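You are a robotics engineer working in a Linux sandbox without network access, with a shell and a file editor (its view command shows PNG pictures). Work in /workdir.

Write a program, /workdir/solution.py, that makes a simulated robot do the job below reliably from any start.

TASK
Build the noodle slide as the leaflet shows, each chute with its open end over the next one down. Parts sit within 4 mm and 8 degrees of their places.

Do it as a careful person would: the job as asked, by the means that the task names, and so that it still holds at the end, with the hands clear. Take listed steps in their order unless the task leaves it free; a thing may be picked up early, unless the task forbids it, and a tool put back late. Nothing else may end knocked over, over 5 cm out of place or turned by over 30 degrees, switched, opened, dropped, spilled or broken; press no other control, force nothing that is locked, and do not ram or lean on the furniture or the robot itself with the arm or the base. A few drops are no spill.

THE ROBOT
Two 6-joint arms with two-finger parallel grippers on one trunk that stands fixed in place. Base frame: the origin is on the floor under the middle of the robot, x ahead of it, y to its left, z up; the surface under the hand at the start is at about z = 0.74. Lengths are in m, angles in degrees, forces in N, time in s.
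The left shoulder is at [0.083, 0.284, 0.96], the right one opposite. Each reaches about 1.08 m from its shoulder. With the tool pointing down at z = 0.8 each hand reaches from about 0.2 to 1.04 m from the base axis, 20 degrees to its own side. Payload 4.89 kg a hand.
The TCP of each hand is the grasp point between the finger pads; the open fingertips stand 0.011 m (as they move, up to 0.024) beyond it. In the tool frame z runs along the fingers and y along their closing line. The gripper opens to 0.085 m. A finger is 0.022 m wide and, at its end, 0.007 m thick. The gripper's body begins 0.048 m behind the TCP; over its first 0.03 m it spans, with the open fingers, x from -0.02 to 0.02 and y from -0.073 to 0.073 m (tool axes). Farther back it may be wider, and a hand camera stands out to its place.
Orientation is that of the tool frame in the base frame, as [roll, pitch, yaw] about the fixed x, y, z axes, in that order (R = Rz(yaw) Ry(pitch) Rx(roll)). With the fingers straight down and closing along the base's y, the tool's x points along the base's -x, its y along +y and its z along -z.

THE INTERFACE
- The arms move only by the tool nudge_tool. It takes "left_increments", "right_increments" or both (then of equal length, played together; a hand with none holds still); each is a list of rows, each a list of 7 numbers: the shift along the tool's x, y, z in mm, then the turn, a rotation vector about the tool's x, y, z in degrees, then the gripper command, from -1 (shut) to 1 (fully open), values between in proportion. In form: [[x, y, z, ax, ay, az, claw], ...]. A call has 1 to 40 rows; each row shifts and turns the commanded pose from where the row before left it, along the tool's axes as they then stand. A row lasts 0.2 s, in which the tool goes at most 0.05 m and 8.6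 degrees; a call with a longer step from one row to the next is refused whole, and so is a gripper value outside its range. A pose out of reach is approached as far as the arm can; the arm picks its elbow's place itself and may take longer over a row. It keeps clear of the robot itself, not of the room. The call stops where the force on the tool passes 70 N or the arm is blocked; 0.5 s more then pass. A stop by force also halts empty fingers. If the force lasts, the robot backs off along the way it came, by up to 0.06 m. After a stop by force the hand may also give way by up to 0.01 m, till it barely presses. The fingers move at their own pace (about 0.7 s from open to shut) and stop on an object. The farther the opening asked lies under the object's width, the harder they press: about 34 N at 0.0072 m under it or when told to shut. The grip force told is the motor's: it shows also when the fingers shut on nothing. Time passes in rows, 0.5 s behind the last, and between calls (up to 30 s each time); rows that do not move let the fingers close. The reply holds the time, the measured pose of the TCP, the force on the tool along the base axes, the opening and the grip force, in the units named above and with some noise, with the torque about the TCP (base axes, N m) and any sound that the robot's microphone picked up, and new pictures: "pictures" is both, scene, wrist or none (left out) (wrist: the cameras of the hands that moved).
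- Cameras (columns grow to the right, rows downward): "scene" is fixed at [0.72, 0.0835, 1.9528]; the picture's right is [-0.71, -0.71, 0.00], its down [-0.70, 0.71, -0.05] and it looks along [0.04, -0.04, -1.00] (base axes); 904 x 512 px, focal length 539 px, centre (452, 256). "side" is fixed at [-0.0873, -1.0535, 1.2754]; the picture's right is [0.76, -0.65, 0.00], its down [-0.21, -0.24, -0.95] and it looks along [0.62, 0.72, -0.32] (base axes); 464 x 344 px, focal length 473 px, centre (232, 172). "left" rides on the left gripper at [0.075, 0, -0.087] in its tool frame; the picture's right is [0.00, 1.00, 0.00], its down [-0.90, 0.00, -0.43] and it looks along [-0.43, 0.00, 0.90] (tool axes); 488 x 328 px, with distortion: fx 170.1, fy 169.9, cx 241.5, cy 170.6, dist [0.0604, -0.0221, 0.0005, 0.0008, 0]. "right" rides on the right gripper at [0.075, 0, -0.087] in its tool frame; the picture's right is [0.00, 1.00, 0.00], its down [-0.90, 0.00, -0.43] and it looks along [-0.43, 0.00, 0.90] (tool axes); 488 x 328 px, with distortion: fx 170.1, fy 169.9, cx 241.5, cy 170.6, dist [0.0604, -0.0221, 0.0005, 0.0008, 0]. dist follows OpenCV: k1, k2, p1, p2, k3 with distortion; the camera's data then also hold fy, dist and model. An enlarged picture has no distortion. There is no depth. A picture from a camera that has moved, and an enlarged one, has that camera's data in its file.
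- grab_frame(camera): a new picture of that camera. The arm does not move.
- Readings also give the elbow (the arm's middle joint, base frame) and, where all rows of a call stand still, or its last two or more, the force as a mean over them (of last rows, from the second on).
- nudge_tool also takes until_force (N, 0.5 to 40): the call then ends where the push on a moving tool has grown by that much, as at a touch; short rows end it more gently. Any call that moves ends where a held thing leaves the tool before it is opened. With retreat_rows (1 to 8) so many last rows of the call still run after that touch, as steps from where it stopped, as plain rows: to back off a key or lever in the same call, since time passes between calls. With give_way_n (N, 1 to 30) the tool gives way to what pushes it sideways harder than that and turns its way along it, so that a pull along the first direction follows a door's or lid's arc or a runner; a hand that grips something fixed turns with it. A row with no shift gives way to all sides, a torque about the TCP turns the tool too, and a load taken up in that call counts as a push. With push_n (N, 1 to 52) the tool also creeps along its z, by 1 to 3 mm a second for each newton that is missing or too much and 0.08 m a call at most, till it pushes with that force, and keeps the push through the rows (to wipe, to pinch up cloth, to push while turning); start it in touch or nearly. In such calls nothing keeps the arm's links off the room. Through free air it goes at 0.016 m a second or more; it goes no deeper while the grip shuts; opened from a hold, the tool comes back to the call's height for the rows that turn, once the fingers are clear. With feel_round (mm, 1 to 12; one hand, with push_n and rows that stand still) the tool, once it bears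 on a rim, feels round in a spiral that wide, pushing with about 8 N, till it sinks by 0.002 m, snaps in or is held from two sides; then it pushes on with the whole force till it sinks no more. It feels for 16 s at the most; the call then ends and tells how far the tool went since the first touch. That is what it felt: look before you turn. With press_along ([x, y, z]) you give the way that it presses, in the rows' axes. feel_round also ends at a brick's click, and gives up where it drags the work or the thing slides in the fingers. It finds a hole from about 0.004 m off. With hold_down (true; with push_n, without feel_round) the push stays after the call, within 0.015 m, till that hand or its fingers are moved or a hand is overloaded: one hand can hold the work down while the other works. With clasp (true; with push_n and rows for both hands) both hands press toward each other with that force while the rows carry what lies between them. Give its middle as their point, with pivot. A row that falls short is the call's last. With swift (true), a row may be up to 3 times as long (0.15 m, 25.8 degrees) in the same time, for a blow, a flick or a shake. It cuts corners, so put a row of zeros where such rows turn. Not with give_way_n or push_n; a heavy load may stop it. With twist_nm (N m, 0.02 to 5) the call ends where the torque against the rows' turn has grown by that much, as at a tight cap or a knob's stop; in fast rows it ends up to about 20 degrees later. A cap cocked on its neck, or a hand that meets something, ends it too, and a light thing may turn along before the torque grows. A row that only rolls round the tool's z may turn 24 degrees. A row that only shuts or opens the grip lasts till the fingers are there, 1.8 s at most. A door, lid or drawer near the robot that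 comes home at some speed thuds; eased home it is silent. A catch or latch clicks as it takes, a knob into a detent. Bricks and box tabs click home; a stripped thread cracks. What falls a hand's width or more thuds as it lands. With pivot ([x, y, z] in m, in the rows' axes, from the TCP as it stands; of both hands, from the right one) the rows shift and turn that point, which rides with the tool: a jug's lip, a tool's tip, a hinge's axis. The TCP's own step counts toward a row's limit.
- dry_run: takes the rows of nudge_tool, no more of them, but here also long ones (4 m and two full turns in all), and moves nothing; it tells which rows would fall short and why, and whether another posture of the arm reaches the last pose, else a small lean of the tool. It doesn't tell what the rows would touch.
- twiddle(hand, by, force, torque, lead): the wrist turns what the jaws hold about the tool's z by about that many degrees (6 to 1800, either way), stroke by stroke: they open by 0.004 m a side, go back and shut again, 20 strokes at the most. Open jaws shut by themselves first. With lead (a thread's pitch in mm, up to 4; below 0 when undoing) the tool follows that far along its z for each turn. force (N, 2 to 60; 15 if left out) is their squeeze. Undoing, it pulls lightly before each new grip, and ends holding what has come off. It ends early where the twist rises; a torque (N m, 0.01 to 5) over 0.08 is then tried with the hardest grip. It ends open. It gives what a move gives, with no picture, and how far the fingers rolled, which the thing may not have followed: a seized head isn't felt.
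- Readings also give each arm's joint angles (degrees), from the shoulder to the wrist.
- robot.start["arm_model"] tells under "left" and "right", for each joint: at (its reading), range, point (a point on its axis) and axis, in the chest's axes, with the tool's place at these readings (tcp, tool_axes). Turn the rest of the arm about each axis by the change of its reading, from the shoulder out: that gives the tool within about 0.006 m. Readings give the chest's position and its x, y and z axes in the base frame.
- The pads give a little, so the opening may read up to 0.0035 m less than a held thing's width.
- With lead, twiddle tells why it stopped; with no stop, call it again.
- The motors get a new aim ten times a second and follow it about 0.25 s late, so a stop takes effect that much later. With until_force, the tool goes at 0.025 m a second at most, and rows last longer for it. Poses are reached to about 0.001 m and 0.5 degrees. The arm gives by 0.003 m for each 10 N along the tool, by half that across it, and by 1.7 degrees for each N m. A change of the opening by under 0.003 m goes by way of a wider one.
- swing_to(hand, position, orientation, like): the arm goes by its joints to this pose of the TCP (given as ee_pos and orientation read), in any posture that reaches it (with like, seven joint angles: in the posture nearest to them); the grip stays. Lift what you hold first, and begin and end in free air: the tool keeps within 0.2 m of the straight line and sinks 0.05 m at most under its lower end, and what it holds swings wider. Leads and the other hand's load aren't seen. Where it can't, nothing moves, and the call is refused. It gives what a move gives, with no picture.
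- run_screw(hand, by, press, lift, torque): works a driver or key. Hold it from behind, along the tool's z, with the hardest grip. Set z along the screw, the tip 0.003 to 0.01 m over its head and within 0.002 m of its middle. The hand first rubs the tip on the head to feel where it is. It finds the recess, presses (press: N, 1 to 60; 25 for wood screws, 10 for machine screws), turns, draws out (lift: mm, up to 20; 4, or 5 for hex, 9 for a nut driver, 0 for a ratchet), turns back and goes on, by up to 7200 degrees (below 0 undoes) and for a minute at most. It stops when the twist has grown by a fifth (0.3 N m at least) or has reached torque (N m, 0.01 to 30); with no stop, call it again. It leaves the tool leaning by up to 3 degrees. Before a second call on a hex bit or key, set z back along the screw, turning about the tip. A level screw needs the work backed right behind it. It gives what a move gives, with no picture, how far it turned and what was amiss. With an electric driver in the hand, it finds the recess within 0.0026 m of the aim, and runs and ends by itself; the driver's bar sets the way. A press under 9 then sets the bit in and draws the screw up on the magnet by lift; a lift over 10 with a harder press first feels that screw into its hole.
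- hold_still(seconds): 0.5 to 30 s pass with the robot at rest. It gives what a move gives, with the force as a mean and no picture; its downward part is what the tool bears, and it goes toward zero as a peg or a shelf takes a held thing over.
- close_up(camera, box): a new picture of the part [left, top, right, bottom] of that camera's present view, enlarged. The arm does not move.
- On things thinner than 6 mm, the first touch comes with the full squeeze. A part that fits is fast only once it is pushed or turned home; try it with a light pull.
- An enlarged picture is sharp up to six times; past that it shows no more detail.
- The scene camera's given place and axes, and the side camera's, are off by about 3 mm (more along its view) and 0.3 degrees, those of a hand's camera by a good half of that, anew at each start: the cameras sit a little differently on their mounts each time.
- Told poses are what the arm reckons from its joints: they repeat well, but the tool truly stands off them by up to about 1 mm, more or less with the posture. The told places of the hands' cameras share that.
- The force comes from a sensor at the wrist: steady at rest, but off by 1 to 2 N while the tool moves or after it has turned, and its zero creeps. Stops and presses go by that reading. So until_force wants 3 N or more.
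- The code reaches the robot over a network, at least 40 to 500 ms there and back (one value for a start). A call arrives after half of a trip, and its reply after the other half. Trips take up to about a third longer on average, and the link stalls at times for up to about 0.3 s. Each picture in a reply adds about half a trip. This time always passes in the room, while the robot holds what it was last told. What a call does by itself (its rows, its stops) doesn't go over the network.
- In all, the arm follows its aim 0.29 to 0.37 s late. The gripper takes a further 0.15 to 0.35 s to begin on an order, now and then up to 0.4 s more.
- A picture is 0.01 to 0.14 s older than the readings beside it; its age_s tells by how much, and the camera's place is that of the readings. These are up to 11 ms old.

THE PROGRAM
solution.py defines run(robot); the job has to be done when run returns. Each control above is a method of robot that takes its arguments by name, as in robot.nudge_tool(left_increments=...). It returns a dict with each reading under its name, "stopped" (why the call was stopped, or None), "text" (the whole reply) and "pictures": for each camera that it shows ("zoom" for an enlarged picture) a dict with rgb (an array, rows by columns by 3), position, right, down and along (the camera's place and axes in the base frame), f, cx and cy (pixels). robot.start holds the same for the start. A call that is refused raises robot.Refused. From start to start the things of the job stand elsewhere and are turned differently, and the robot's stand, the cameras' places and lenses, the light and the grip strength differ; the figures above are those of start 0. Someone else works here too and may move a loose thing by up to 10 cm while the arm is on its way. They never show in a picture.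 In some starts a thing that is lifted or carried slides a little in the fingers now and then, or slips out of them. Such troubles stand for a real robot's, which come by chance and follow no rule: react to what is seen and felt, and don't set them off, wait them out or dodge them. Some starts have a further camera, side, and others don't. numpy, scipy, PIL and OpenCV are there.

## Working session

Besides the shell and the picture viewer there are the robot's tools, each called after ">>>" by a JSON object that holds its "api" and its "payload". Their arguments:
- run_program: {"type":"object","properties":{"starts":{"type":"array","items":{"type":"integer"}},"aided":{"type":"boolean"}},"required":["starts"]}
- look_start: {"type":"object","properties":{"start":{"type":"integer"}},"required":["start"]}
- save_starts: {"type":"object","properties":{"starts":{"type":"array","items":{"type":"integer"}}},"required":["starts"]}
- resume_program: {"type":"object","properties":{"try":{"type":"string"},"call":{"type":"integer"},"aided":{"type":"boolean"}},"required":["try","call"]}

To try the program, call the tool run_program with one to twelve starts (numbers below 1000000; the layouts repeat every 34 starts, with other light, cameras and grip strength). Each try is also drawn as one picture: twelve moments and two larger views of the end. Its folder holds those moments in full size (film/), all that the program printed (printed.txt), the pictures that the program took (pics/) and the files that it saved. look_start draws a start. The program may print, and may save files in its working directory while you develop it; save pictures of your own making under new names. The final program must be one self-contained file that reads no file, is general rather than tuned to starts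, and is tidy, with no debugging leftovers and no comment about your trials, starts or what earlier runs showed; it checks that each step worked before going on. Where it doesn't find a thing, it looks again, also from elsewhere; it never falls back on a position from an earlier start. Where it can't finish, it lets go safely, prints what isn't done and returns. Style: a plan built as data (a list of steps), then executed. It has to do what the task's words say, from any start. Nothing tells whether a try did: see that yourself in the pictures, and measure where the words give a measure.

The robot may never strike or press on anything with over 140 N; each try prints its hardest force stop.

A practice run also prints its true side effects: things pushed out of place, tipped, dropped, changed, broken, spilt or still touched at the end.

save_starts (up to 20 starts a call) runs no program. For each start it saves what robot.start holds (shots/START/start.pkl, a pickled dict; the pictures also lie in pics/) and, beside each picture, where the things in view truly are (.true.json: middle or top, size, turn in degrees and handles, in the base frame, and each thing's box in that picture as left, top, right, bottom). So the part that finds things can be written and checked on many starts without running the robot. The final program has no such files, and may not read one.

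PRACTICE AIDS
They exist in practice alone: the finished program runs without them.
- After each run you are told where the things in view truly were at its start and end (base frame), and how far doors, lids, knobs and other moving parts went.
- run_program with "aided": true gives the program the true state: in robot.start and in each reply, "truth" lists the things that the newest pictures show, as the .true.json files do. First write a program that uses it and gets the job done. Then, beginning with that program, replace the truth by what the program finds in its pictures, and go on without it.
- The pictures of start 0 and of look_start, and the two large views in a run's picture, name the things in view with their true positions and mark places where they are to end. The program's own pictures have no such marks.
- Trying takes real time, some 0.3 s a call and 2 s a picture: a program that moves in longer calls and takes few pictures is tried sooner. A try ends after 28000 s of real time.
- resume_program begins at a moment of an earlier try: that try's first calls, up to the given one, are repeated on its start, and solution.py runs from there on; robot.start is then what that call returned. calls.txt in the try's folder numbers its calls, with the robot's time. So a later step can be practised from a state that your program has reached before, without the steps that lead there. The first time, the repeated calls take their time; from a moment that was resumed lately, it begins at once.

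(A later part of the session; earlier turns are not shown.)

```bash
cd /workdir && wc -l src/*.py dev/*.py && cat src/60_job.py
```

```text
    77 src/10_geom.py
   153 src/20_shapes.py
   102 src/22_robot.py
    94 src/25_kinds.py
   118 src/30_fit.py
   127 src/32_fit.py
   133 src/34_search.py
   107 src/40_arm.py
   196 src/50_plan.py
   623 src/60_job.py
    32 dev/d11.py
    18 dev/d12.py
    13 dev/data.py
    77 dev/debug.py
   105 dev/kin0.py
    28 dev/meas.py
    13 dev/mont.py
    60 dev/plan_test.py
    18 dev/rect.py
    51 dev/shapefit.py
     7 dev/show.py
  1617 dev/sol.py
    14 dev/stats1.py
     9 dev/sub.py
    27 dev/t.py
     7 dev/truth.py
    64 dev/util.py
  3890 total


# ---------------------------------------------------------------- the plan

Step = collections.namedtuple('Step', 'number kind site facing', defaults=[0])

PLAN = [  # the leaflet's steps; facing is the turn of a chute's open end or the nozzle on the base
    Step(2, WHEEL, 'forks'),
    Step(2, CUP, 'ring'),
    Step(3, LONG_POST, 'first peg'),
    Step(3, LONG_POST, 'second peg'),
    Step(3, LONG_POST, 'third peg'),
    Step(3, LONG_POST, 'fourth peg'),
    Step(3, SHORT_POST, 'fifth peg'),
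    Step(4, LONG_POST, 'first peg'),
    Step(4, LONG_POST, 'second peg'),
    Step(4, SHORT_POST, 'first peg'),
    Step(4, SHORT_POST, 'third peg'),
    Step(5, CHUTE, 'fifth peg', 180),
    Step(6, CHUTE, 'fourth peg', -90),
    Step(7, CHUTE, 'third peg'),
    Step(8, CHUTE, 'second peg'),
    Step(9, SPOUT, 'first peg')]

KINDS = list(dict.fromkeys(step.kind for step in PLAN))
WORKSPACE = np.array([(0.55, -0.8), (1.3, 0.8)])
FOREGROUND = oblong(620, 1000, -550, 550, 750) * MM
PEG = Shape(peg(0, 0, 0, DARK))
PATIENCE = 3


def steps_under(step):
    return [s for s in PLAN[:PLAN.index(step)] if s.site == step.site]


def seat_of(step):
    """The pose that the leaflet gives a step's part, in the frame of the base."""
    height = sum(s.kind.height for s in steps_under(step))
    return shift(*np.multiply(SITES[step.site], MM) + height * Z_AXIS) @ turn(Z_AXIS, step.facing)


def faces_of(things):
    return [carry(thing.pose, thing.shape.faces) for thing in things]


def around(points, margin):
    """Corners of the box that holds the points with a margin."""
    return np.array(list(itertools.product(*zip(points.min(0) - margin, points.max(0) + margin))))


def levelled(pose, height=None):
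    yaw = math.degrees(math.atan2(pose[1, 0] - pose[0, 1], pose[0, 0] + pose[1, 1]))
    return shift(*pose[:2, 3], pose[2, 3] if height is None else height) @ turn(Z_AXIS, yaw)


def refine(shape, pose, views, loose, screens=(), frame=None, reach=5.0, spin=False):
    """Agreement and pose after a fit; with spin, the turn of a post's square peg is searched for too."""
    start = pose
    pose = fit(shape, pose, views, loose, frame, screens, reach)
    if spin and shape in (LONG_POST.shape, SHORT_POST.shape):
        twist = max((turn(Z_AXIS, angle) for angle in range(-45, 45, 5)),
                    key=lambda twist: agreement(shape, pose @ twist, views, screens))
        pose = fit(shape, pose @ twist, views, loose, frame, screens, 1.5, prior=start @ twist)
    return Match(agreement(shape, pose, views, screens), pose)


Match = collections.namedtuple('Match', 'quality pose')


def best_of(matches):
    return max(matches, key=lambda match: match.quality)


class Job:
    """What is known of the table, and the actions that build the slide."""

    def __init__(self, robot):
        self.robot = robot
        self.arms = [Arm(robot, 'left'), Arm(robot, 'right')]
        self.base = self.leaflet = self.overview = None
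        self.loose, self.built, self.stands = [], {}, []
        self.banned, self.refuted = [], []
        self.scene_mount = np.eye(4)

    # ------------------------------------------------------------ what stands where

    def things(self, without=None):
        """Everything on the table."""
        things = [self.base, self.leaflet, *self.loose, *self.built.values()]
        things += [] if without and without.kind is WHEEL else self.stands
        return [t for t in things if t and t is not without and t.carrier not in self.arms]

    def screens(self, without):
        return faces_of(t for t in self.things(without) if t not in self.stands)

    def slide(self):
        """The base with what is built on it, and the faces of the other things."""
        members = [(BASE.shape, np.eye(4))] + [(part.shape, part.local) for part in self.built.values()]
        return Assembly(members), faces_of(t for t in self.things() if t in self.loose or t is self.leaflet)

    def to_do(self):
        return [step for step in PLAN if step not in self.built]

    def missing(self, kind):
        return sum(step.kind is kind for step in self.to_do()) - sum(part.kind is kind for part in self.loose)

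    def place_of(self, step):
        return self.base.pose @ seat_of(step)

    def on_base(self, point):
        x, y, _ = carry(inverse(self.base.pose), point) / MM
        return abs(x) < 155 and abs(y) < 107

    def level_at(self, point):
        """The height of what a thing at that point lies on."""
        return TABLE + (15 if self.on_base(point) else 2) * MM

    def is_bare(self, points):
        """Whether the table showed bare under each point."""
        under = self.overview.pixels(points * (1, 1, 0) + TABLE * Z_AXIS)
        return self.overview.lookup(self.overview.labels, under, OTHER) == WOOD

    def free_spots(self):
        """Places on the bare table where a part can be set down."""
        grid = np.array([(x, y, TABLE) for x in np.arange(0.63, 1.0, 0.02) for y in np.arange(-0.66, 0.67, 0.02)])
        return grid[self.is_bare(grid[:, None] + np.r_[circle(25, 0, count=12), circle(12, 0, count=6)] * MM).all(1)]

    # ------------------------------------------------------------ moving

    def travel(self, arm, goal):
        """Bring an arm to a pose by a clear way, with the other arm out of the way."""
        for other in self.arms:
            if other is not arm and goal is not arm.rest:
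                self.park(other)
        stops = route(arm, Obstacles(self.things()), goal)
        if stops is None:
            raise Setback(f'there is no clear way for the {arm.side} arm')
        poses = []
        for leg in zip(stops, stops[1:]):
            if np.abs(leg[1] - leg[0]).max() > 0.05:
                poses += [arm.linkage.place(joints)[0] for joints in sweep(arm, leg, 29 * MM, 7)]
                poses.append(poses[-1])
        arm.follow(poses, pause=2)

    def park(self, arm):
        if gap(arm.pose, arm.rest)[0] > 0.03:
            self.travel(arm, arm.rest)

    def arm_near(self, point):
        return self.arms[int(point[1] < 0)]

    def lookout(self, arm, point, distance, spin):
        """A pose from which a hand looks at a point, with its wrist spun by about so much; or None."""
        heading = math.degrees(math.atan2(*(point - arm.linkage.root)[1::-1]))
        obstacles = Obstacles(self.things())
        for farther, lean, more in itertools.product((0, 0.04, 0.08, 0.12), (15, 30, 45), (0, 20, -20)):
            pose = shift(*point) @ pointing(heading, lean) @ turn(Z_AXIS, spin + more) @ shift(z=-distance - farther)
            if arm.linkage.solve(pose)[0][2] > 25 and obstacles.allow(arm, pose, arm.opening, 20 * MM, arm.load):
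                return pose
        return None

    def views_of(self, arm, point, distance, spins, cuts=(None,)):
        """Pictures from several sides of a point; cuts are the sets of points to take a picture of."""
        for spin in spins:
            pose = self.lookout(arm, point, distance, spin)
            if pose is not None:
                self.travel(arm, pose)
                yield from (arm.look(points, past_load=True) for points in cuts)

    def views_round(self, arm, part):
        """Close pictures of a part from two sides."""
        views = self.views_of(arm, part.middle, 0.09, (80, -80, 150, 0), [around(part.corners, 10 * MM)])
        return list(itertools.islice(views, 2))

    # ------------------------------------------------------------ surveying the table

    def scene_view(self, zoom=3):
        """The scene camera's picture, stitched from close-ups of the table."""
        whole = self.robot.grab_frame(camera='scene')['pictures']['scene']
        plain = View(whole)
        table = plain.paint(np.zeros_like(plain.blind), [oblong(580, 1200, -720, 720, 760) * MM])
        columns, rows = (np.linspace(0, size, zoom + 1).round().astype(int).tolist() for size in plain.size)
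        boxes = [[left, top, right, bottom] for left, right in zip(columns, columns[1:])
                 for top, bottom in zip(rows, rows[1:]) if table[top:bottom, left:right].mean() > 0.02]
        tiles = [self.robot.close_up(camera='scene', box=box)['pictures']['zoom'] for box in boxes]
        view = View(stitch(whole, tiles, zoom), self.scene_mount)
        view.balance(FOREGROUND)
        return view

    def survey(self):
        """Look over the whole table with the arms drawn back, and account for every part."""
        for arm in self.arms:
            self.park(arm)
        begun = all(arm.calibrated for arm in self.arms)
        view = self.overview = self.scene_view()
        self.loose = [part for part in self.loose if self.shows(part, view)]
        self.find_fixtures(view)
        if begun:
            self.audit()
        else:
            self.calibrate()
        self.add_parts(view, self.refuted)
        self.search_with_hands()

    def find_fixtures(self, view):
        """Find the leaflet and the base."""
        pose = find_large(view, LEAFLET, WORKSPACE)
        if pose is not None:
            self.leaflet = Thing(LEAFLET, pose)
        if self.base and self.follow_base([view]):
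            return
        pose = find_large(view, BASE, WORKSPACE)
        if pose is None:
            raise Setback('the base is not to be seen')
        self.base = self.base or Thing(BASE, pose)
        self.base.pose = levelled(pose, TABLE)

    def follow_base(self, views):
        """Fit the slide near its known pose; tells whether it is there."""
        shape, screens = self.slide()
        firm, loose = (refine(shape, levelled(self.base.pose, TABLE), views,
                              spread((mm, mm, 0.2), (0.02, 0.02, mm / 4)), screens, reach=mm + 1.5) for mm in (1, 7))
        quality, pose = loose if loose.quality > firm.quality + 0.05 else firm
        if quality > 0.35:
            self.base.pose = pose
        return quality > 0.35

    def calibrate(self):
        """Learn how the cameras sit and tint, from looks at the base from several sides."""
        quarters = [carry(self.base.pose, oblong(x - 60, x + 60, y - 50, y + 50, 20) * MM)
                    for x in (-95, 95) for y in (-55, 55)]
        loose, screens = spread((10, 10, 0.2), (0.02, 0.02, 2)), self.screens(self.base)
        for arm in self.arms:
            views = list(self.views_of(arm, self.base.middle, 0.13, (-110, 0, 110), [None] + quarters))
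            wide = views[::1 + len(quarters)]
            if not views:
                raise Setback(f'the {arm.side} arm cannot look at the base')
            arm.gains = np.median([view.balance(FOREGROUND) for view in wide], axis=0)
            for view in views:
                view.develop(arm.gains)
            pose = fit(BASE.shape, self.base.pose, wide, loose, screens=screens, reach=14)
            for reach in (6, 2):
                pose = fit(BASE.shape, pose, views, loose, screens=screens, reach=reach, prior=self.base.pose,
                           mount_loose=spread((2, 2, 3), 0.2))
            if agreement(BASE.shape, pose, views, screens) < 0.45:
                raise Setback(f'the {arm.side} camera does not show the base where it should be')
            self.base.pose, arm.mount, arm.calibrated = pose, views[0].mount, True
        view = self.overview
        fit(BASE.shape, self.base.pose, [view], spread(0.01, 0.001), reach=14, mount_loose=spread((3, 3, 5), 0.3))
        self.scene_mount = view.mount
        self.find_fixtures(view)

    def shows(self, part, view):
        """Whether a picture shows a part where it is thought to be."""
        quality, pose = refine(part.shape, part.pose, [view], spread((3, 3, 0.3), (0.3, 0.3, 3)), self.screens(part),
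                               reach=3)
        return quality > 0.33 and gap(pose, part.pose)[0] < 5 * MM

    def sits(self, part, views):
        """Whether close pictures show a part on the seat that its pose names."""
        quality, pose = refine(part.shape, part.pose, views, spread((1.5, 1.5, 3), (1.5, 1.5, 3)), self.screens(part),
                               reach=4)
        distance, angle = gap(pose, part.pose)
        return quality > 0.42 and distance < 3.8 * MM and angle < 6

    def audit(self):
        """Strike out built parts that have left their seats, and count a lost one that fell onto its own."""
        for step, part in reversed(list(self.built.items())):
            covered = any(step in steps_under(other) for other in self.built)
            if not covered and not self.shows(part, self.overview):
                views = self.views_round(self.arm_near(part.middle), part)
                if views and not self.sits(part, views):
                    del self.built[step]
        for step in self.to_do()[:1]:
            part = Thing(step.kind, self.place_of(step))
            if self.missing(step.kind) and self.sits(part, self.views_round(self.arm_near(part.middle), part)):
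                self.record(step, part)

    def record(self, step, part):
        part.carrier, part.local = self.base, seat_of(step)
        self.built[step] = part

    def add_parts(self, view, refuted=()):
        """Add the missing parts that a view shows."""
        known = np.zeros_like(view.blind)
        for thing in self.things():
            if thing is not self.base and thing not in self.stands:
                view.paint(known, thing.shape.hulls, thing.pose)
        found = find_parts(view, [kind for kind in KINDS if self.missing(kind)], WORKSPACE,
                           cv2.dilate(known, np.ones((5, 5))), self.level_at,
                           faces_of([*self.loose, *self.built.values()]))
        for _, kind, pose in sorted(found, key=lambda entry: -entry[0]):
            part = Thing(kind, pose)
            others = Obstacles([*self.loose, *self.built.values()])
            overlap = (others.tree.query(carry(pose, kind.shape.cloud))[0] < 4 * MM).mean()
            tried = any(p.kind is kind and np.linalg.norm(p.middle - part.middle) < 8 * MM for p in refuted)
            if self.missing(kind) and overlap < 0.25 and not tried:
                self.loose.append(part)

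    def search_with_hands(self):
        """Look from close by for what the scene camera did not show."""
        places = [self.base.middle] + [np.array([x, y, TABLE]) for y in (-0.55, -0.25, 0.25, 0.55) for x in (0.7, 0.98)]
        for place in places:
            arm = self.arm_near(place)
            views = self.views_of(arm, place, 0.16, (0, 120 * arm.linkage.sign))
< truncated lines 335-370 >
...ser.direct(parts, goals)
        return direct or next(filter(None, (chooser.relayed(part, goals, spots) for part in parts)), None)

    def fetch(self, plan, goals, spots):
        """Go to the part of a planned carry and take it up; the carry as it then stands, or None."""
        arm, part = plan.arm, plan.part
        arm.opening = plan.grip.opening
        self.travel(arm, part.pose @ plan.grip.pose @ BACKED_OFF)
        views = self.inspect(arm, part)
        plan = views and self.choose([part], goals, [arm], spots)
        if plan:
            self.take(arm, part, plan.grip, views)
        return plan

    def take(self, arm, part, grip, views):
        """Come down round a part, look once more, shut the fingers and lift it."""
        tool, name = part.pose @ grip.pose, part.kind.name
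        self.banned.append(tool)
        arm.opening = grip.opening
        self.travel(arm, tool @ BACKED_OFF)
        arm.way_out = arm.pose
        arm.follow([tool @ shift(z=-35 * MM)], 10 * MM, 0)
        if arm.follow([tool @ shift(z=-6 * MM)], 4 * MM, 2, until_force=6):
            raise Setback(f'the fingers met something near the {name}')
        view, screens = arm.look(part.corners), self.screens(part)
        tilt = 0.15 if tilt_of(part.pose) < 1 else 3
        pose = fit(part.shape, part.pose, views + [view], spread(3, (tilt, tilt, 3)), screens=screens, reach=3)
        if agreement(part.shape, pose, [view], screens) < 0.3:
            raise Setback(f'the {name} is not between the fingers')
        part.pose = pose
        if arm.follow([pose @ grip.pose], 2 * MM, 2, until_force=6):
            raise Setback(f'the fingers met something near the {name}')
        arm.set_opening(0)
        if abs(arm.width - grip.width) > 6 * MM or arm.width < 0.8 * MM:
            raise Setback(f'the fingers did not shut on the {name} as they should')
        if part.kind is WHEEL and not self.stands:
            self.stands.append(Thing(WHEEL, pose))
        part.ride_on(arm)
        part.local = shift(y=-(part.local @ grip.pose)[1, 3]) @ part.local
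        arm.load, arm.grip, arm.way_out = part, grip, None
        arm.follow([shift(z=part.kind.depth + 15 * MM) @ arm.pose], 6 * MM)
        self.banned.pop()

    # ------------------------------------------------------------ placing a part

    def check_hold(self, arm):
        """Measure how the load sits in the fingers."""
        part = arm.load
        views = [arm.look(around(part.corners, 2 * MM))]
        pads, slipped = arm.pose @ shift(z=12 * MM), spread((5, 1, 5), (4, 8, 6))
        firm = refine(part.shape, part.pose, views, spread((0.7, 0.4, 0.7), (0.7, 0.7, 2)), (), pads, 2.5)
        loose = refine(part.shape, part.pose, views, slipped, (), pads, 6)
        if max(firm.quality, loose.quality) < 0.55:
            starts = [pads @ shift(x * MM, 0, z * MM) @ turn(Y_AXIS, angle) @ inverse(pads) @ part.pose
                      for x, z, angle in itertools.product((-8, 0, 8), (0, 10), (-25, 0, 25))]
            loose = best_of([loose] + [refine(part.shape, start, views, slipped, (), pads, 6, True) for start in starts])
        quality, pose = loose if loose.quality > firm.quality + 0.04 else firm
        if quality < 0.3:
            raise Setback(f'the {part.kind.name} does not show in the fingers')
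        part.pose = pose

    def handiest(self, arm, goals):
        """The goal that the load can best be brought to as it is held, or None."""
        part = arm.load
        tools = goals @ inverse(part.local)
        costs = awkwardness(arm, tools, part.kind.depth + 15 * MM)
        costs += np.abs(arm.linkage.solve(tools)[0] - arm.linkage.solve(arm.pose)[0]).max(1) / 250
        obstacles = Obstacles(self.things(part))
        for k in np.argsort(costs)[:np.isfinite(costs).sum()]:
            if all(obstacles.allow(arm, tools[k] @ shift(z=-back * MM), arm.grip.opening, MM, floor=TABLE)
                   for back in (0, 25, 50, 75)):
                return goals[k]
        return None

    def goal_on(self, arm, seat):
        goal = self.handiest(arm, seat @ arm.load.kind.twins)
        if goal is None:
            raise Setback(f'the {arm.load.kind.name} cannot be put in place as it is held')
        return goal

    def viewpoint(self, arm, goal):
        """A pose near a goal from which the camera sees the seat past the load."""
        part = arm.load
        tool = goal @ inverse(part.local)
        marks = carry(goal, np.r_[circle(9, 12, count=8), circle(15, 0, count=8)] * MM)
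        held = carry(inverse(arm.eye), np.concatenate([Gripper.at(arm.width).faces, carry(part.local, part.shape.faces)]))
        others = faces_of(t for t in (*self.built.values(), self.leaflet)
                          if t and np.linalg.norm(t.pose[:2, 3] - goal[:2, 3]) > 10 * MM)
        others = np.concatenate(others + [held[:0]])
        options = []
        for rise, aside, heading in itertools.product((18, 35, 55), (15, 30, 45, 65), range(0, 360, 30)):
            pose = shift(*carry(turn(Z_AXIS, heading), np.array([aside, 0, rise]) * MM)) @ shift(z=part.kind.depth) @ tool
            seen = carry(inverse(pose @ arm.eye), marks)
            lost = hidden(seen, np.concatenate([held, carry(inverse(pose @ arm.eye), others)]))
            lost |= (np.abs(seen[:, :2]) > seen[:, 2:] * (1.2, 0.85)).any(1)
            options.append((300 * lost.mean() + aside + 0.7 * rise, len(options), pose))
        obstacles = Obstacles(self.things())
        for *_, pose in sorted(options):
            if obstacles.allow(arm, pose, arm.width, 10 * MM, part):
                return pose
        raise Setback(f'there is no room to bring the {part.kind.name} near its place')

    def measure_seat(self, arm, step):
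        """The pose that a step's part is to take, as this hand's camera sees it."""
        if not self.follow_base([arm.look(past_load=True)]):
            raise Setback('the base is not where it was')
        seat, under = self.place_of(step), steps_under(step)
        if step.site not in PEGS:
            return seat
        views = [arm.look(carry(seat, around(PEG.corners, 14 * MM)), past_load=True)]
        if not under:
            return fit(PEG, seat, views, spread((0.7, 0.7, 0.01), 0.01), screens=self.screens(self.base), reach=2)
        post = self.built[under[-1]]
        quality, pose = refine(post.shape, post.pose, views, spread((1.5, 1.5, 0.02), (0.1, 0.1, 2)),
                               self.screens(post), reach=3)
        if quality < 0.3:
            raise Setback(f'the post on the {step.site} does not show')
        top = levelled(pose @ shift(z=post.kind.height)) @ turn(Z_AXIS, step.facing)
        return between(top, shift(*(top - seat)[:3, 3]) @ seat, 0.6)

    def lower(self, arm, goal, depth):
        """Bring the load straight down to a pose, gently; how far short of it the load stopped."""
        tool = goal @ inverse(arm.load.local)
        if not any(arm.follow([shift(z=depth + above * MM) @ tool], 4 * MM, 2, until_force=5) for above in (8, 4, 1.5)):
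            for force in (5, 8):
                arm.follow([shift(z=-1 * MM) @ tool], 1.5 * MM, 2, until_force=force)
                if not 2 * MM < arm.load.pose[2, 3] - goal[2, 3] < depth - 3 * MM:
                    break
        return arm.load.pose[2, 3] - goal[2, 3]

    def release(self, arm):
        """Open the fingers and draw the hand back."""
        arm.load.ride_on(None)
        arm.load, arm.way_out = None, arm.pose @ BACKED_OFF
        self.withdraw(arm)

    def withdraw(self, arm):
        arm.set_opening(min(max(arm.opening, arm.width + 12 * MM * (arm.opening == 0)), FULL_OPENING))
        way_out, arm.way_out = arm.way_out, None
        arm.follow([between(arm.pose, way_out, 0.4)], 6 * MM, 0)
        arm.follow([way_out], 12 * MM, 2)

    def mount(self, arm, step):
        """Put the load on its seat, and see that it sits there."""
        part, depth = arm.load, arm.load.kind.depth
        for offsets in ([(0, 0)], [(0, 0)], circle(2, 0, count=6)[:, :2]):
            self.travel(arm, self.viewpoint(arm, self.goal_on(arm, self.place_of(step))))
            seat = self.measure_seat(arm, step)
            self.check_hold(arm)
            goal = self.goal_on(arm, seat)
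            above = shift(z=depth + 15 * MM) @ goal @ inverse(part.local)
            self.travel(arm, above)
            if any(self.lower(arm, shift(x * MM, y * MM) @ goal, depth) < 2.8 * MM for x, y in offsets):
                self.release(arm)
                part.pose = seat
                return self.confirm(arm, step, part)
            arm.follow([above], 5 * MM)
        raise Setback(f'the {part.kind.name} does not go onto the {step.site}')

    def confirm(self, arm, step, part):
        """Count a part as built if pictures show it on its seat."""
        views = [arm.look(around(part.corners, 4 * MM))]
        if not self.sits(part, views) and not self.sits(part, views + self.views_round(arm, part)):
            raise Setback(f'the {part.kind.name} does not sit on the {step.site}')
        self.loose.remove(part)
        self.record(step, part)

    def set_down(self, arm, stage):
        """Put the load on the bare table."""
        part = arm.load
        self.travel(arm, shift(z=30 * MM) @ stage @ inverse(part.local))
        self.check_hold(arm)
        if self.lower(arm, stage, 0) > 5 * MM:
            raise Setback(f'the {part.kind.name} met something on its way down')
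        self.release(arm)
        part.pose = stage

    # ------------------------------------------------------------ the steps

    def do(self, step):
        """Carry a part to the step's place, by way of the table where one grip will not do."""
        for _ in range(8):
            parts = [part for part in self.loose if part.kind is step.kind]
            if not parts:
                raise Setback(f'no {step.kind.name} is to be seen')
            goals, spots = self.place_of(step) @ step.kind.twins, self.free_spots()
            plan = self.choose(parts, goals, self.arms, spots)
            if plan is None:
                self.make_room(parts, goals[0])
            elif plan := self.fetch(plan, goals, spots):
                if plan.stage is None:
                    return self.mount(plan.arm, step)
                self.set_down(plan.arm, plan.stage)
        raise Setback(f'no {step.kind.name} could be brought to the {step.site}')

    def make_room(self, parts, goal):
        """Move away a loose part that stands close to the wanted parts or to their goal."""
        wanted = np.concatenate([part.corners for part in parts] + [carry(goal, parts[0].shape.corners)])
        gaps = {part: Obstacles([part]).distance(wanted) for part in self.loose if part not in parts}
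        if not any(self.move_aside(part) for part in sorted(gaps, key=gaps.get) if gaps[part] < 0.07):
            raise Setback(f'no grip is free on a {parts[0].kind.name}')

    def still_to_come(self):
        return [Thing(step.kind, self.place_of(step)) for step in self.to_do()]

    def clear_round_slide(self):
        """Move out the loose parts that lie on the base or that the growing slide would shut in."""
        later = Obstacles([t for t in self.things() if t not in self.loose + self.stands] + self.still_to_come()[:-1])
        chooser = Chooser(self.arms, self.arms, lambda part: later, self.is_bare, ())
        for part in [part for part in self.loose if self.on_base(part.middle) or not chooser.is_handy(part)]:
            self.move_aside(part)

    def move_aside(self, part):
        """Put a part on an open spot if a way can be found; tells whether one was."""
        spots = self.free_spots()
        slide = Obstacles([t for t in self.things() if t not in self.loose + self.stands] + self.still_to_come())
        room = np.minimum(slide.tree.query(spots)[0] - 0.03, Obstacles(self.loose).tree.query(spots)[0])
        spots = spots[room >= min(0.06, np.percentile(room, 80))] if len(spots) else spots
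        plan = part in self.loose and self.choose([part], None, self.arms, spots)
        if plan and (taken := self.fetch(plan, None, spots)):
            self.set_down(taken.arm, taken.stage)
        return bool(plan)

    def put_away(self, arm):
        """Set the load on a free spot: upright if it can be, else as it hangs."""
        part = arm.load
        arm.follow([shift(z=part.kind.depth + 10 * MM) @ arm.pose], 5 * MM)
        spots = sorted(self.free_spots(), key=lambda spot: np.linalg.norm(spot - part.middle))
        chooser = Chooser([arm], self.arms, lambda part: Obstacles(self.things(part)), self.is_bare, ())
        for rest in (part.kind.rests[0], part.pose):
            low = carry(rest, part.shape.corners)[:, 2].min()
            centred = shift(*-carry(rest, part.shape.middle)[:2], -low) @ rest
            for spot in spots[::3]:
                stages = [shift(*spot) @ spin @ centred for spin in turns(Z_AXIS, 30)]
                stages = np.array([stage for stage in stages if chooser.fits_at(part, stage)])
                stage = self.handiest(arm, stages) if len(stages) else None
                if stage is not None:
                    self.travel(arm, shift(z=45 * MM) @ stage @ inverse(part.local))
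                    arm.follow([shift(z=-20 * MM) @ stage @ inverse(part.local)], 3 * MM, 2, until_force=4)
                    return self.release(arm)
        raise Setback(f'there is no free spot for the {part.kind.name}')

    def free_hands(self):
        """After a setback, set down what is held and draw the hands out from among the parts."""
        for arm in self.arms:
            if arm.load and arm.holds():
                self.put_away(arm)
            elif arm.load:
                self.loose.remove(arm.load)
                arm.load = None
                arm.follow([shift(z=20 * MM) @ arm.pose], 6 * MM)
            elif arm.way_out is not None:
                self.withdraw(arm)

    def round(self):
        """Take stock and build what is left; tells whether the slide was found complete."""
        self.free_hands()
        self.survey()
        steps = self.to_do()
        if steps:
            self.clear_round_slide()
        for step in steps:
            self.do(step)
        return not steps


def run(robot):
    job = Job(robot)
    most, vain = 0, 0
    while vain < PATIENCE:
        try:
            if job.round():
                break
        except (Setback, robot.Refused) as setback:
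            print('Setback:', setback)
        most, vain = (len(job.built), 0) if len(job.built) > most else (most, vain + 1)
    for action in (job.free_hands, *(functools.partial(job.park, arm) for arm in job.arms)):
        try:
            action()
        except (Setback, robot.Refused) as setback:
            print('Could not draw back:', setback)
    for step in job.to_do():
        print(f'Not done: the {step.kind.name} on the {step.site} (step {step.number})')
```

```bash
cd /workdir && cat src/50_plan.py src/25_kinds.py
```

```text
# ---------------------------------------------------------------- keeping clear, and choosing grips

LOW = TABLE + 17 * MM  # above the rims and pegs of the trays
BACKED_OFF = shift(0, 0, -75 * MM)


class Obstacles:
    """The surfaces of things, to measure how clear of them an arm stays."""

    def __init__(self, things):
        points = np.concatenate([carry(t.pose, t.shape.cloud) for t in things] + [np.full((1, 3), 9.0)])
        self.points = points[points[:, 2] > TABLE + 8 * MM].astype(np.float32)
        self.tree = cKDTree(self.points)

    def distance(self, points):
        return self.tree.query(points, distance_upper_bound=0.15)[0].min()

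    def clearance(self, arm, joints, opening, load=None, floor=LOW):
        """The least gap, up to 30 mm, of the arm, its gripper and the load (a thing in the tool's frame)."""
        pose, chain = arm.linkage.place(joints)
        gripper = Gripper.at(opening)
        local = carry(inverse(pose).astype(np.float32), self.points)
        near = (np.abs(local[:, 0] - 0.02) < 0.11) & (np.abs(local[:, 1]) < 0.105) & (np.abs(local[:, 2] + 0.05) < 0.105)
        balls = np.linspace(chain[2:-1], chain[3:], 5).reshape(-1, 3)
        gaps = [30 * MM, gripper.distances(local[near]).min(), carry(pose, gripper.corners)[:, 2].min() - floor,
                self.tree.query(balls, distance_upper_bound=0.1)[0].min() - 0.058, balls[:, 2].min() - 0.058 - LOW]
        if load is not None:
            points = carry(pose @ load.local, load.shape.cloud[::3])
            gaps += [self.tree.query(points, distance_upper_bound=0.03)[0].min(), points[:, 2].min() - LOW]
        return min(gaps)

    def allow(self, arm, pose, opening, margin, load=None, floor=LOW):
        joints, reached = arm.linkage.solve(pose)
        return reached and self.clearance(arm, joints, opening, load, floor) >= margin


def sweep(arm, stops, stride, degrees):
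    """Joint angles in small steps from stop to stop."""
    path = []
    for a, b in zip(stops, stops[1:]):
        poses = [arm.linkage.place(joints)[0] for joints in np.linspace(a, b, 5)]
        distance, angle = np.max([gap(p, q) for p, q in zip(poses, poses[1:])], axis=0)
        path += list(np.linspace(a, b, 1 + math.ceil(4.4 * max(distance / stride, angle / degrees, 0.01)))[1:])
    return path


def raised(arm, pose, height, inward):
    """Joint angles above a pose, drawn toward the shoulder at least as far as the reach demands."""
    toward = unit((arm.linkage.root - pose[:3, 3]) * (1, 1, 0))
    poses = np.array([shift(*(toward * d + Z_AXIS * max(height - pose[2, 3], 0))) @ pose
                      for d in inward + np.arange(0, 0.2, 0.01)])
    joints, reached = arm.linkage.solve(poses)
    return joints[reached.argmax()]


def route(arm, obstacles, goal):
    """The stops, as joint angles, of the lowest clear way to a pose, or None."""
    ends = (arm.pose, goal)
    first, last = (arm.linkage.solve(pose)[0] for pose in ends)
    opening = arm.width if arm.load else max(arm.opening, arm.width)
    slack = [obstacles.clearance(arm, joints, opening, arm.load) - 2 * MM for joints in (first, last)]

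    def clear(joints):
        pose = arm.linkage.place(joints)[0]
        margin = min(18 * MM, *(s + 0.12 * gap(pose, end)[0] for s, end in zip(slack, ends)))
        return obstacles.clearance(arm, joints, opening, arm.load) >= margin

    for inward, height in itertools.product((0, 0.06, 0.15), np.arange(0.75, 1.16, 0.03)):
        if height > min(pose[2, 3] for pose in ends) or height < 0.76:
            stops = [first, *(raised(arm, pose, height, inward) for pose in ends), last]
            path = sweep(arm, stops, 12 * MM, 5)
            if all(clear(joints) for k in range(4) for joints in path[k::4]):
                return stops
    return None


def awkwardness(arm, tools, rise):
    """A cost for each tool pose; infinite unless it, and the poses above and behind it, are in reach."""
    joints, reached = arm.linkage.solve(tools)
    for other in (shift(0, 0, rise) @ tools, tools @ BACKED_OFF):
        near, also = arm.linkage.solve(other)
        reached &= also & (np.abs(near - joints).max(-1) < 60)
        joints[..., 2] = np.minimum(joints[..., 2], near[..., 2])
    slant = np.degrees(np.arccos(np.clip(-tools[..., 2, 2], -1, 1)))
    cost = (slant / 35) ** 2 + (np.maximum(35 - joints[..., 2], 0) / 12) ** 2
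    cost += (np.maximum(np.abs(joints[..., 5]) - 130, 0) / 35) ** 2
    return np.where(reached & (slant < 70), cost, np.inf)


def suits(kind, grip):
    """Whether the gripper has room round the part itself in this grip."""
    if grip.fits is None:
        points = carry(inverse(grip.pose), kind.shape.cloud)
        shut = Gripper.at(grip.width).distances(points)
        grip.fits = (Gripper.at(grip.opening).distances(points).min() > 2.5 * MM
                     and shut[:2].min() > -2.5 * MM and shut[4:].min() > 3 * MM)
    return grip.fits


def has_room(arm, obstacles, kind, pose, grip):
    """Whether an open hand can come to a part at this pose, shut on it and leave again."""
    tool = pose @ grip.pose
    lowest = carry(pose, kind.shape.corners)[:, 2].min()
    floor = min(lowest + (10 * MM if tilt_of(pose) < 25 and lowest > TABLE - 3 * MM else 0), LOW - 2 * MM)
    return (carry(tool, Gripper.at(grip.width).corners)[:, 2].min() > max(floor, TABLE) + 3 * MM
            and suits(kind, grip)
            and all(obstacles.allow(arm, tool @ shift(0, 0, -back * MM), grip.opening, margin * MM, floor=TABLE - 2 * MM)
                    for back, margin in ((0, 3), (25, 4), (50, 5), (75, 7))))


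class Chooser:
    """Finds the easiest way to take one of some parts and bring it to one of some poses."""

    def __init__(self, takers, arms, obstacles_without, is_bare, banned):
        self.takers, self.arms, self.is_bare, self.banned = takers, arms, is_bare, banned
        self.obstacles_without = functools.cache(obstacles_without)
        self.checked = {}

    def room(self, arm, part, pose, index):
        key = (arm, part, pose.tobytes(), index)
        if key not in self.checked:
            self.checked[key] = has_room(arm, self.obstacles_without(part), part.kind, pose, part.kind.grips[index])
        return self.checked[key]

    def taking_costs(self, arm, part):
        tools = part.pose @ part.kind.grip_poses
        costs = awkwardness(arm, tools, part.kind.depth + 15 * MM) + [grip.cost for grip in part.kind.grips]
        costs += np.abs(arm.linkage.solve(tools @ BACKED_OFF)[0] - arm.linkage.solve(arm.pose)[0]).max(1) / 250
        for pose in self.banned:
            costs += 6 * ((np.abs(tools - pose)[:, :3] * (1, 1, 1, 12)).max((1, 2)) < 0.3)
        return costs

    def direct(self, parts, goals, limit=14):
        """Cost, arm, part and grip that take a part to a goal in one go, or None."""
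        rows, pairs = [], list(itertools.product(self.takers, parts))
        for k, (arm, part) in enumerate(pairs):
            costs = self.taking_costs(arm, part) + awkwardness(arm, goals[:, None] @ part.kind.grip_poses,
                                                               part.kind.depth + 15 * MM)
            rows += [(costs[goal, index], k, goal, index) for goal, index in np.argwhere(costs < limit)]
        for cost, k, goal, index in sorted(rows):
            arm, part = pairs[k]
            if self.room(arm, part, part.pose, index) and self.room(arm, part, goals[goal], index):
                return Carry(arm, part, part.kind.grips[index], None)
        return None

    def best(self, arms, part, poses, costs_of, count):
        """The cheapest few grips with room at any of the poses, for each arm."""
        found = []
        for arm in arms:
            costs = costs_of(arm)
            order = (np.unravel_index(k, costs.shape) for k in np.argsort(costs, axis=None)[:1500])
            usable = ((costs[k, index], arm, index) for k, index in order
                      if np.isfinite(costs[k, index]) and self.room(arm, part, poses[k], index))
            found += itertools.islice(usable, count)
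        return found

    def is_handy(self, part):
        """Whether a part can be taken with ease, in several ways."""
        takes = self.best(self.takers, part, [part.pose], lambda arm: self.taking_costs(arm, part)[None], 8)
        return sum(cost < 8 for cost, _, _ in takes) >= 8

    def relayed(self, part, goals, spots):
        """A carry to a free spot, from where the part can go on to a goal (if any) or at least lies more upright."""
        kind, rise = part.kind, part.kind.depth + 15 * MM
        takes = self.best(self.takers, part, [part.pose], lambda arm: self.taking_costs(arm, part)[None], 40)
        onward = [] if goals is None else [self.best(
            self.arms, part, goals,
            lambda arm: awkwardness(arm, goals[:, None] @ kind.grip_poses, rise) + [g.cost for g in kind.grips], 25)]
        toward = (part.pose if goals is None else goals[0])[:3, 3]
        for rest in sorted(kind.rests, key=tilt_of) if takes and all(onward) and len(spots) else ():
            if tilt_of(rest) > 1 and not 45 < tilt_of(rest) < tilt_of(part.pose) - 30:
                continue
            centred = shift(*-carry(rest, kind.shape.middle)[:2]) @ rest
            stages = np.array([shift(*spot) @ spin @ centred for spot in spots for spin in turns(Z_AXIS, 15)])
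            legs = [takes] + (onward if tilt_of(rest) < 1 else [])
            costs = [np.array([cost + awkwardness(arm, stages @ kind.grip_poses[index], rise)
                               for cost, arm, index in leg]) for leg in legs]
            totals = sum(c.min(0) for c in costs) + np.linalg.norm(stages[:, :3, 3] - toward, axis=1) * 2
            fitting = (k for k in np.argsort(totals) if np.isfinite(totals[k]) and self.fits_at(part, stages[k]))
            for k in itertools.islice(fitting, 150):
                picks = [next((leg[i] for i in np.argsort(c[:, k])[:12]
                               if np.isfinite(c[i, k]) and self.room(leg[i][1], part, stages[k], leg[i][2])), None)
                         for leg, c in zip(legs, costs)]
                if all(picks):
                    return Carry(picks[0][1], part, kind.grips[picks[0][2]], stages[k])
        return None

    def fits_at(self, part, pose):
        points = carry(pose, part.shape.cloud[::3])
        return (self.is_bare(points[points[:, 2] < LOW + 3 * MM]).mean() > 0.97
                and self.obstacles_without(part).distance(points) > 15 * MM)


Carry = collections.namedtuple('Carry', 'arm part grip stage')


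# ---------------------------------------------------------------- the kinds of parts

class Grip:
    """A way to hold a part: the pads meet it at centre, and their tips reach bite beyond that."""

    def __init__(self, centre, frame, width, bite, cost):
        self.width, self.cost = width * MM, cost
        self.pose = shift(*np.multiply(centre, MM)) @ frame @ shift(0, 0, bite * MM - finger_tip(self.width))
        self.opening = self.width + 13 * MM
        self.fits = None


def post_grips(height):
    levels = ((height - 17, 15, 0), (height / 2, 8, 1)) if height > 50 else ((24, 9, 0), (26, 5, 0.4), (18, 8, 1))
    return [Grip((0, 0, level), pointing(heading, lean), 26, bite, cost + (lean < 0))
            for heading in range(0, 360, 15) for lean in range(-135, 136, 15) for level, bite, cost in levels]


def chute_grips():
    grips = []
    for heading, lean in itertools.product((0, 180), range(-135, 136, 15)):
        frame = pointing(heading, lean)
        for x in (0, -25, 25):
            level, cost = 33.5 - x * 0.052, (lean < 0) + abs(x) / 25
            grips += [Grip((x, 0, level), turn(X_AXIS, roll) @ frame, 40, 10, cost + (roll / 12) ** 2)
                      for roll in (0, -8, 8, -15, 15)]
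            grips += [Grip((x, side * 17, level - 5), turn(X_AXIS, -side * 25) @ frame, 7, 4, cost + 4)
                      for side in (-1, 1) if abs(lean) <= 45]
        if abs(lean) <= 60:
            grips.append(Grip((-68.5, 0, 40), turn(Y_AXIS, 3) @ pointing(heading + 90, lean), 4, 11, 4 + (lean < 0)))
    return grips


def spout_grips():
    return [Grip((0, 0, level), pointing(heading, lean), 30, bite, cost + (lean < 0))
            for heading in (0, 15, 30, 150, 165, 180, 195, 210, 330, 345) for lean in range(-135, 136, 15)
            for level, bite, cost in ((24, 9, 0), (26, 5, 0.4), (18, 8, 1))]


def cup_grips():
    return [Grip((38 * math.cos(math.radians(a)), 38 * math.sin(math.radians(a)), 35),
                 turn(Z_AXIS, a) @ turn(Y_AXIS, 8) @ pointing(heading, lean), 6, 6, lean < 0)
            for a in range(0, 360, 15) for heading in (-90, 90) for lean in range(-60, 61, 15)]


def wheel_grips():
    grips = []
    for spin, heading in itertools.product(range(0, 360, 15), (0, 180)):
        spun = turn(Y_AXIS, spin)
        grips += [Grip((0, 0, 0), spun @ pointing(heading + 90, lean), 44, 7 - abs(lean) / 15, 0.5 + (lean < 0))
                  for lean in range(-45, 46, 15)]
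        grips.append(Grip((0, 0, 0), spun @ pointing(heading), 48, 8, 0))
    return grips


class Kind:
    """A sort of thing. rests are the ways it can lie, the proper one first; twins are the turns
    that leave it the same; depth is how far it goes down into its seat."""

    def __init__(self, name, shape, colours, rests=(), twins=(np.eye(4),), grips=(), depth=12, height=0):
        self.name, self.shape, self.colours, self.grips = name, shape, colours, grips
        self.grip_poses = np.array([grip.pose for grip in grips])
        self.twins, self.depth, self.height = np.array(twins), depth * MM, height * MM
        self.rests = [shift(0, 0, -carry(r, shape.corners)[:, 2].min()) @ r for r in (np.eye(4), *rests)]


def turns(axis, step):
    return [turn(axis, angle) for angle in range(0, 360, step)]


SITES = {'first peg': (-132.1, 80.4, 14), 'second peg': (-40.1, 80.4, 14), 'third peg': (64.9, 80.4, 14),
         'fourth peg': (124.9, 32.4, 14), 'fifth peg': (76.9, -31.6, 14),
         'ring': (-89.9, -34.8, 15.7), 'forks': (-12.1, -31.6, 42)}
PEGS = [site for site in SITES if site.endswith('peg')]

BASE = Kind('base', base_shape(SITES), (BLUE, WHITE, DARK))
LEAFLET = Kind('leaflet', leaflet_shape(), (WHITE,))
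LEAFLET.rests = [np.eye(4)]
LONG_POST = Kind('long post', post_shape(72, GREEN), (GREEN, PALE), [turn(X_AXIS, 90)], turns(Z_AXIS, 90),
                 post_grips(72), height=72)
SHORT_POST = Kind('short post', post_shape(36, YELLOW), (YELLOW,), [turn(X_AXIS, 90)], turns(Z_AXIS, 90),
                  post_grips(36), height=36)
CHUTE = Kind('chute', chute_shape(), (GREEN, PALE),
             [turn(Y_AXIS, -16), turn(X_AXIS, 78), turn(X_AXIS, -78), turn(Y_AXIS, -93), turn(Y_AXIS, 177)],
             grips=chute_grips())
SPOUT = Kind('spout', spout_shape(), (RED,),
             [turn(Y_AXIS, 10) @ turn(X_AXIS, 90), turn(Y_AXIS, 10) @ turn(X_AXIS, -90), turn(Y_AXIS, 175)],
             grips=spout_grips())
CUP = Kind('cup', cup_shape(), (YELLOW,), [turn(X_AXIS, 76), turn(X_AXIS, 180)], turns(Z_AXIS, 15), cup_grips(),
           depth=6)
WHEEL = Kind('water wheel', wheel_shape(), (BROWN,), [turn(X_AXIS, 60)],
             [flip @ spin for flip in turns(Z_AXIS, 180) for spin in turns(Y_AXIS, 15)], wheel_grips(), depth=32)
```

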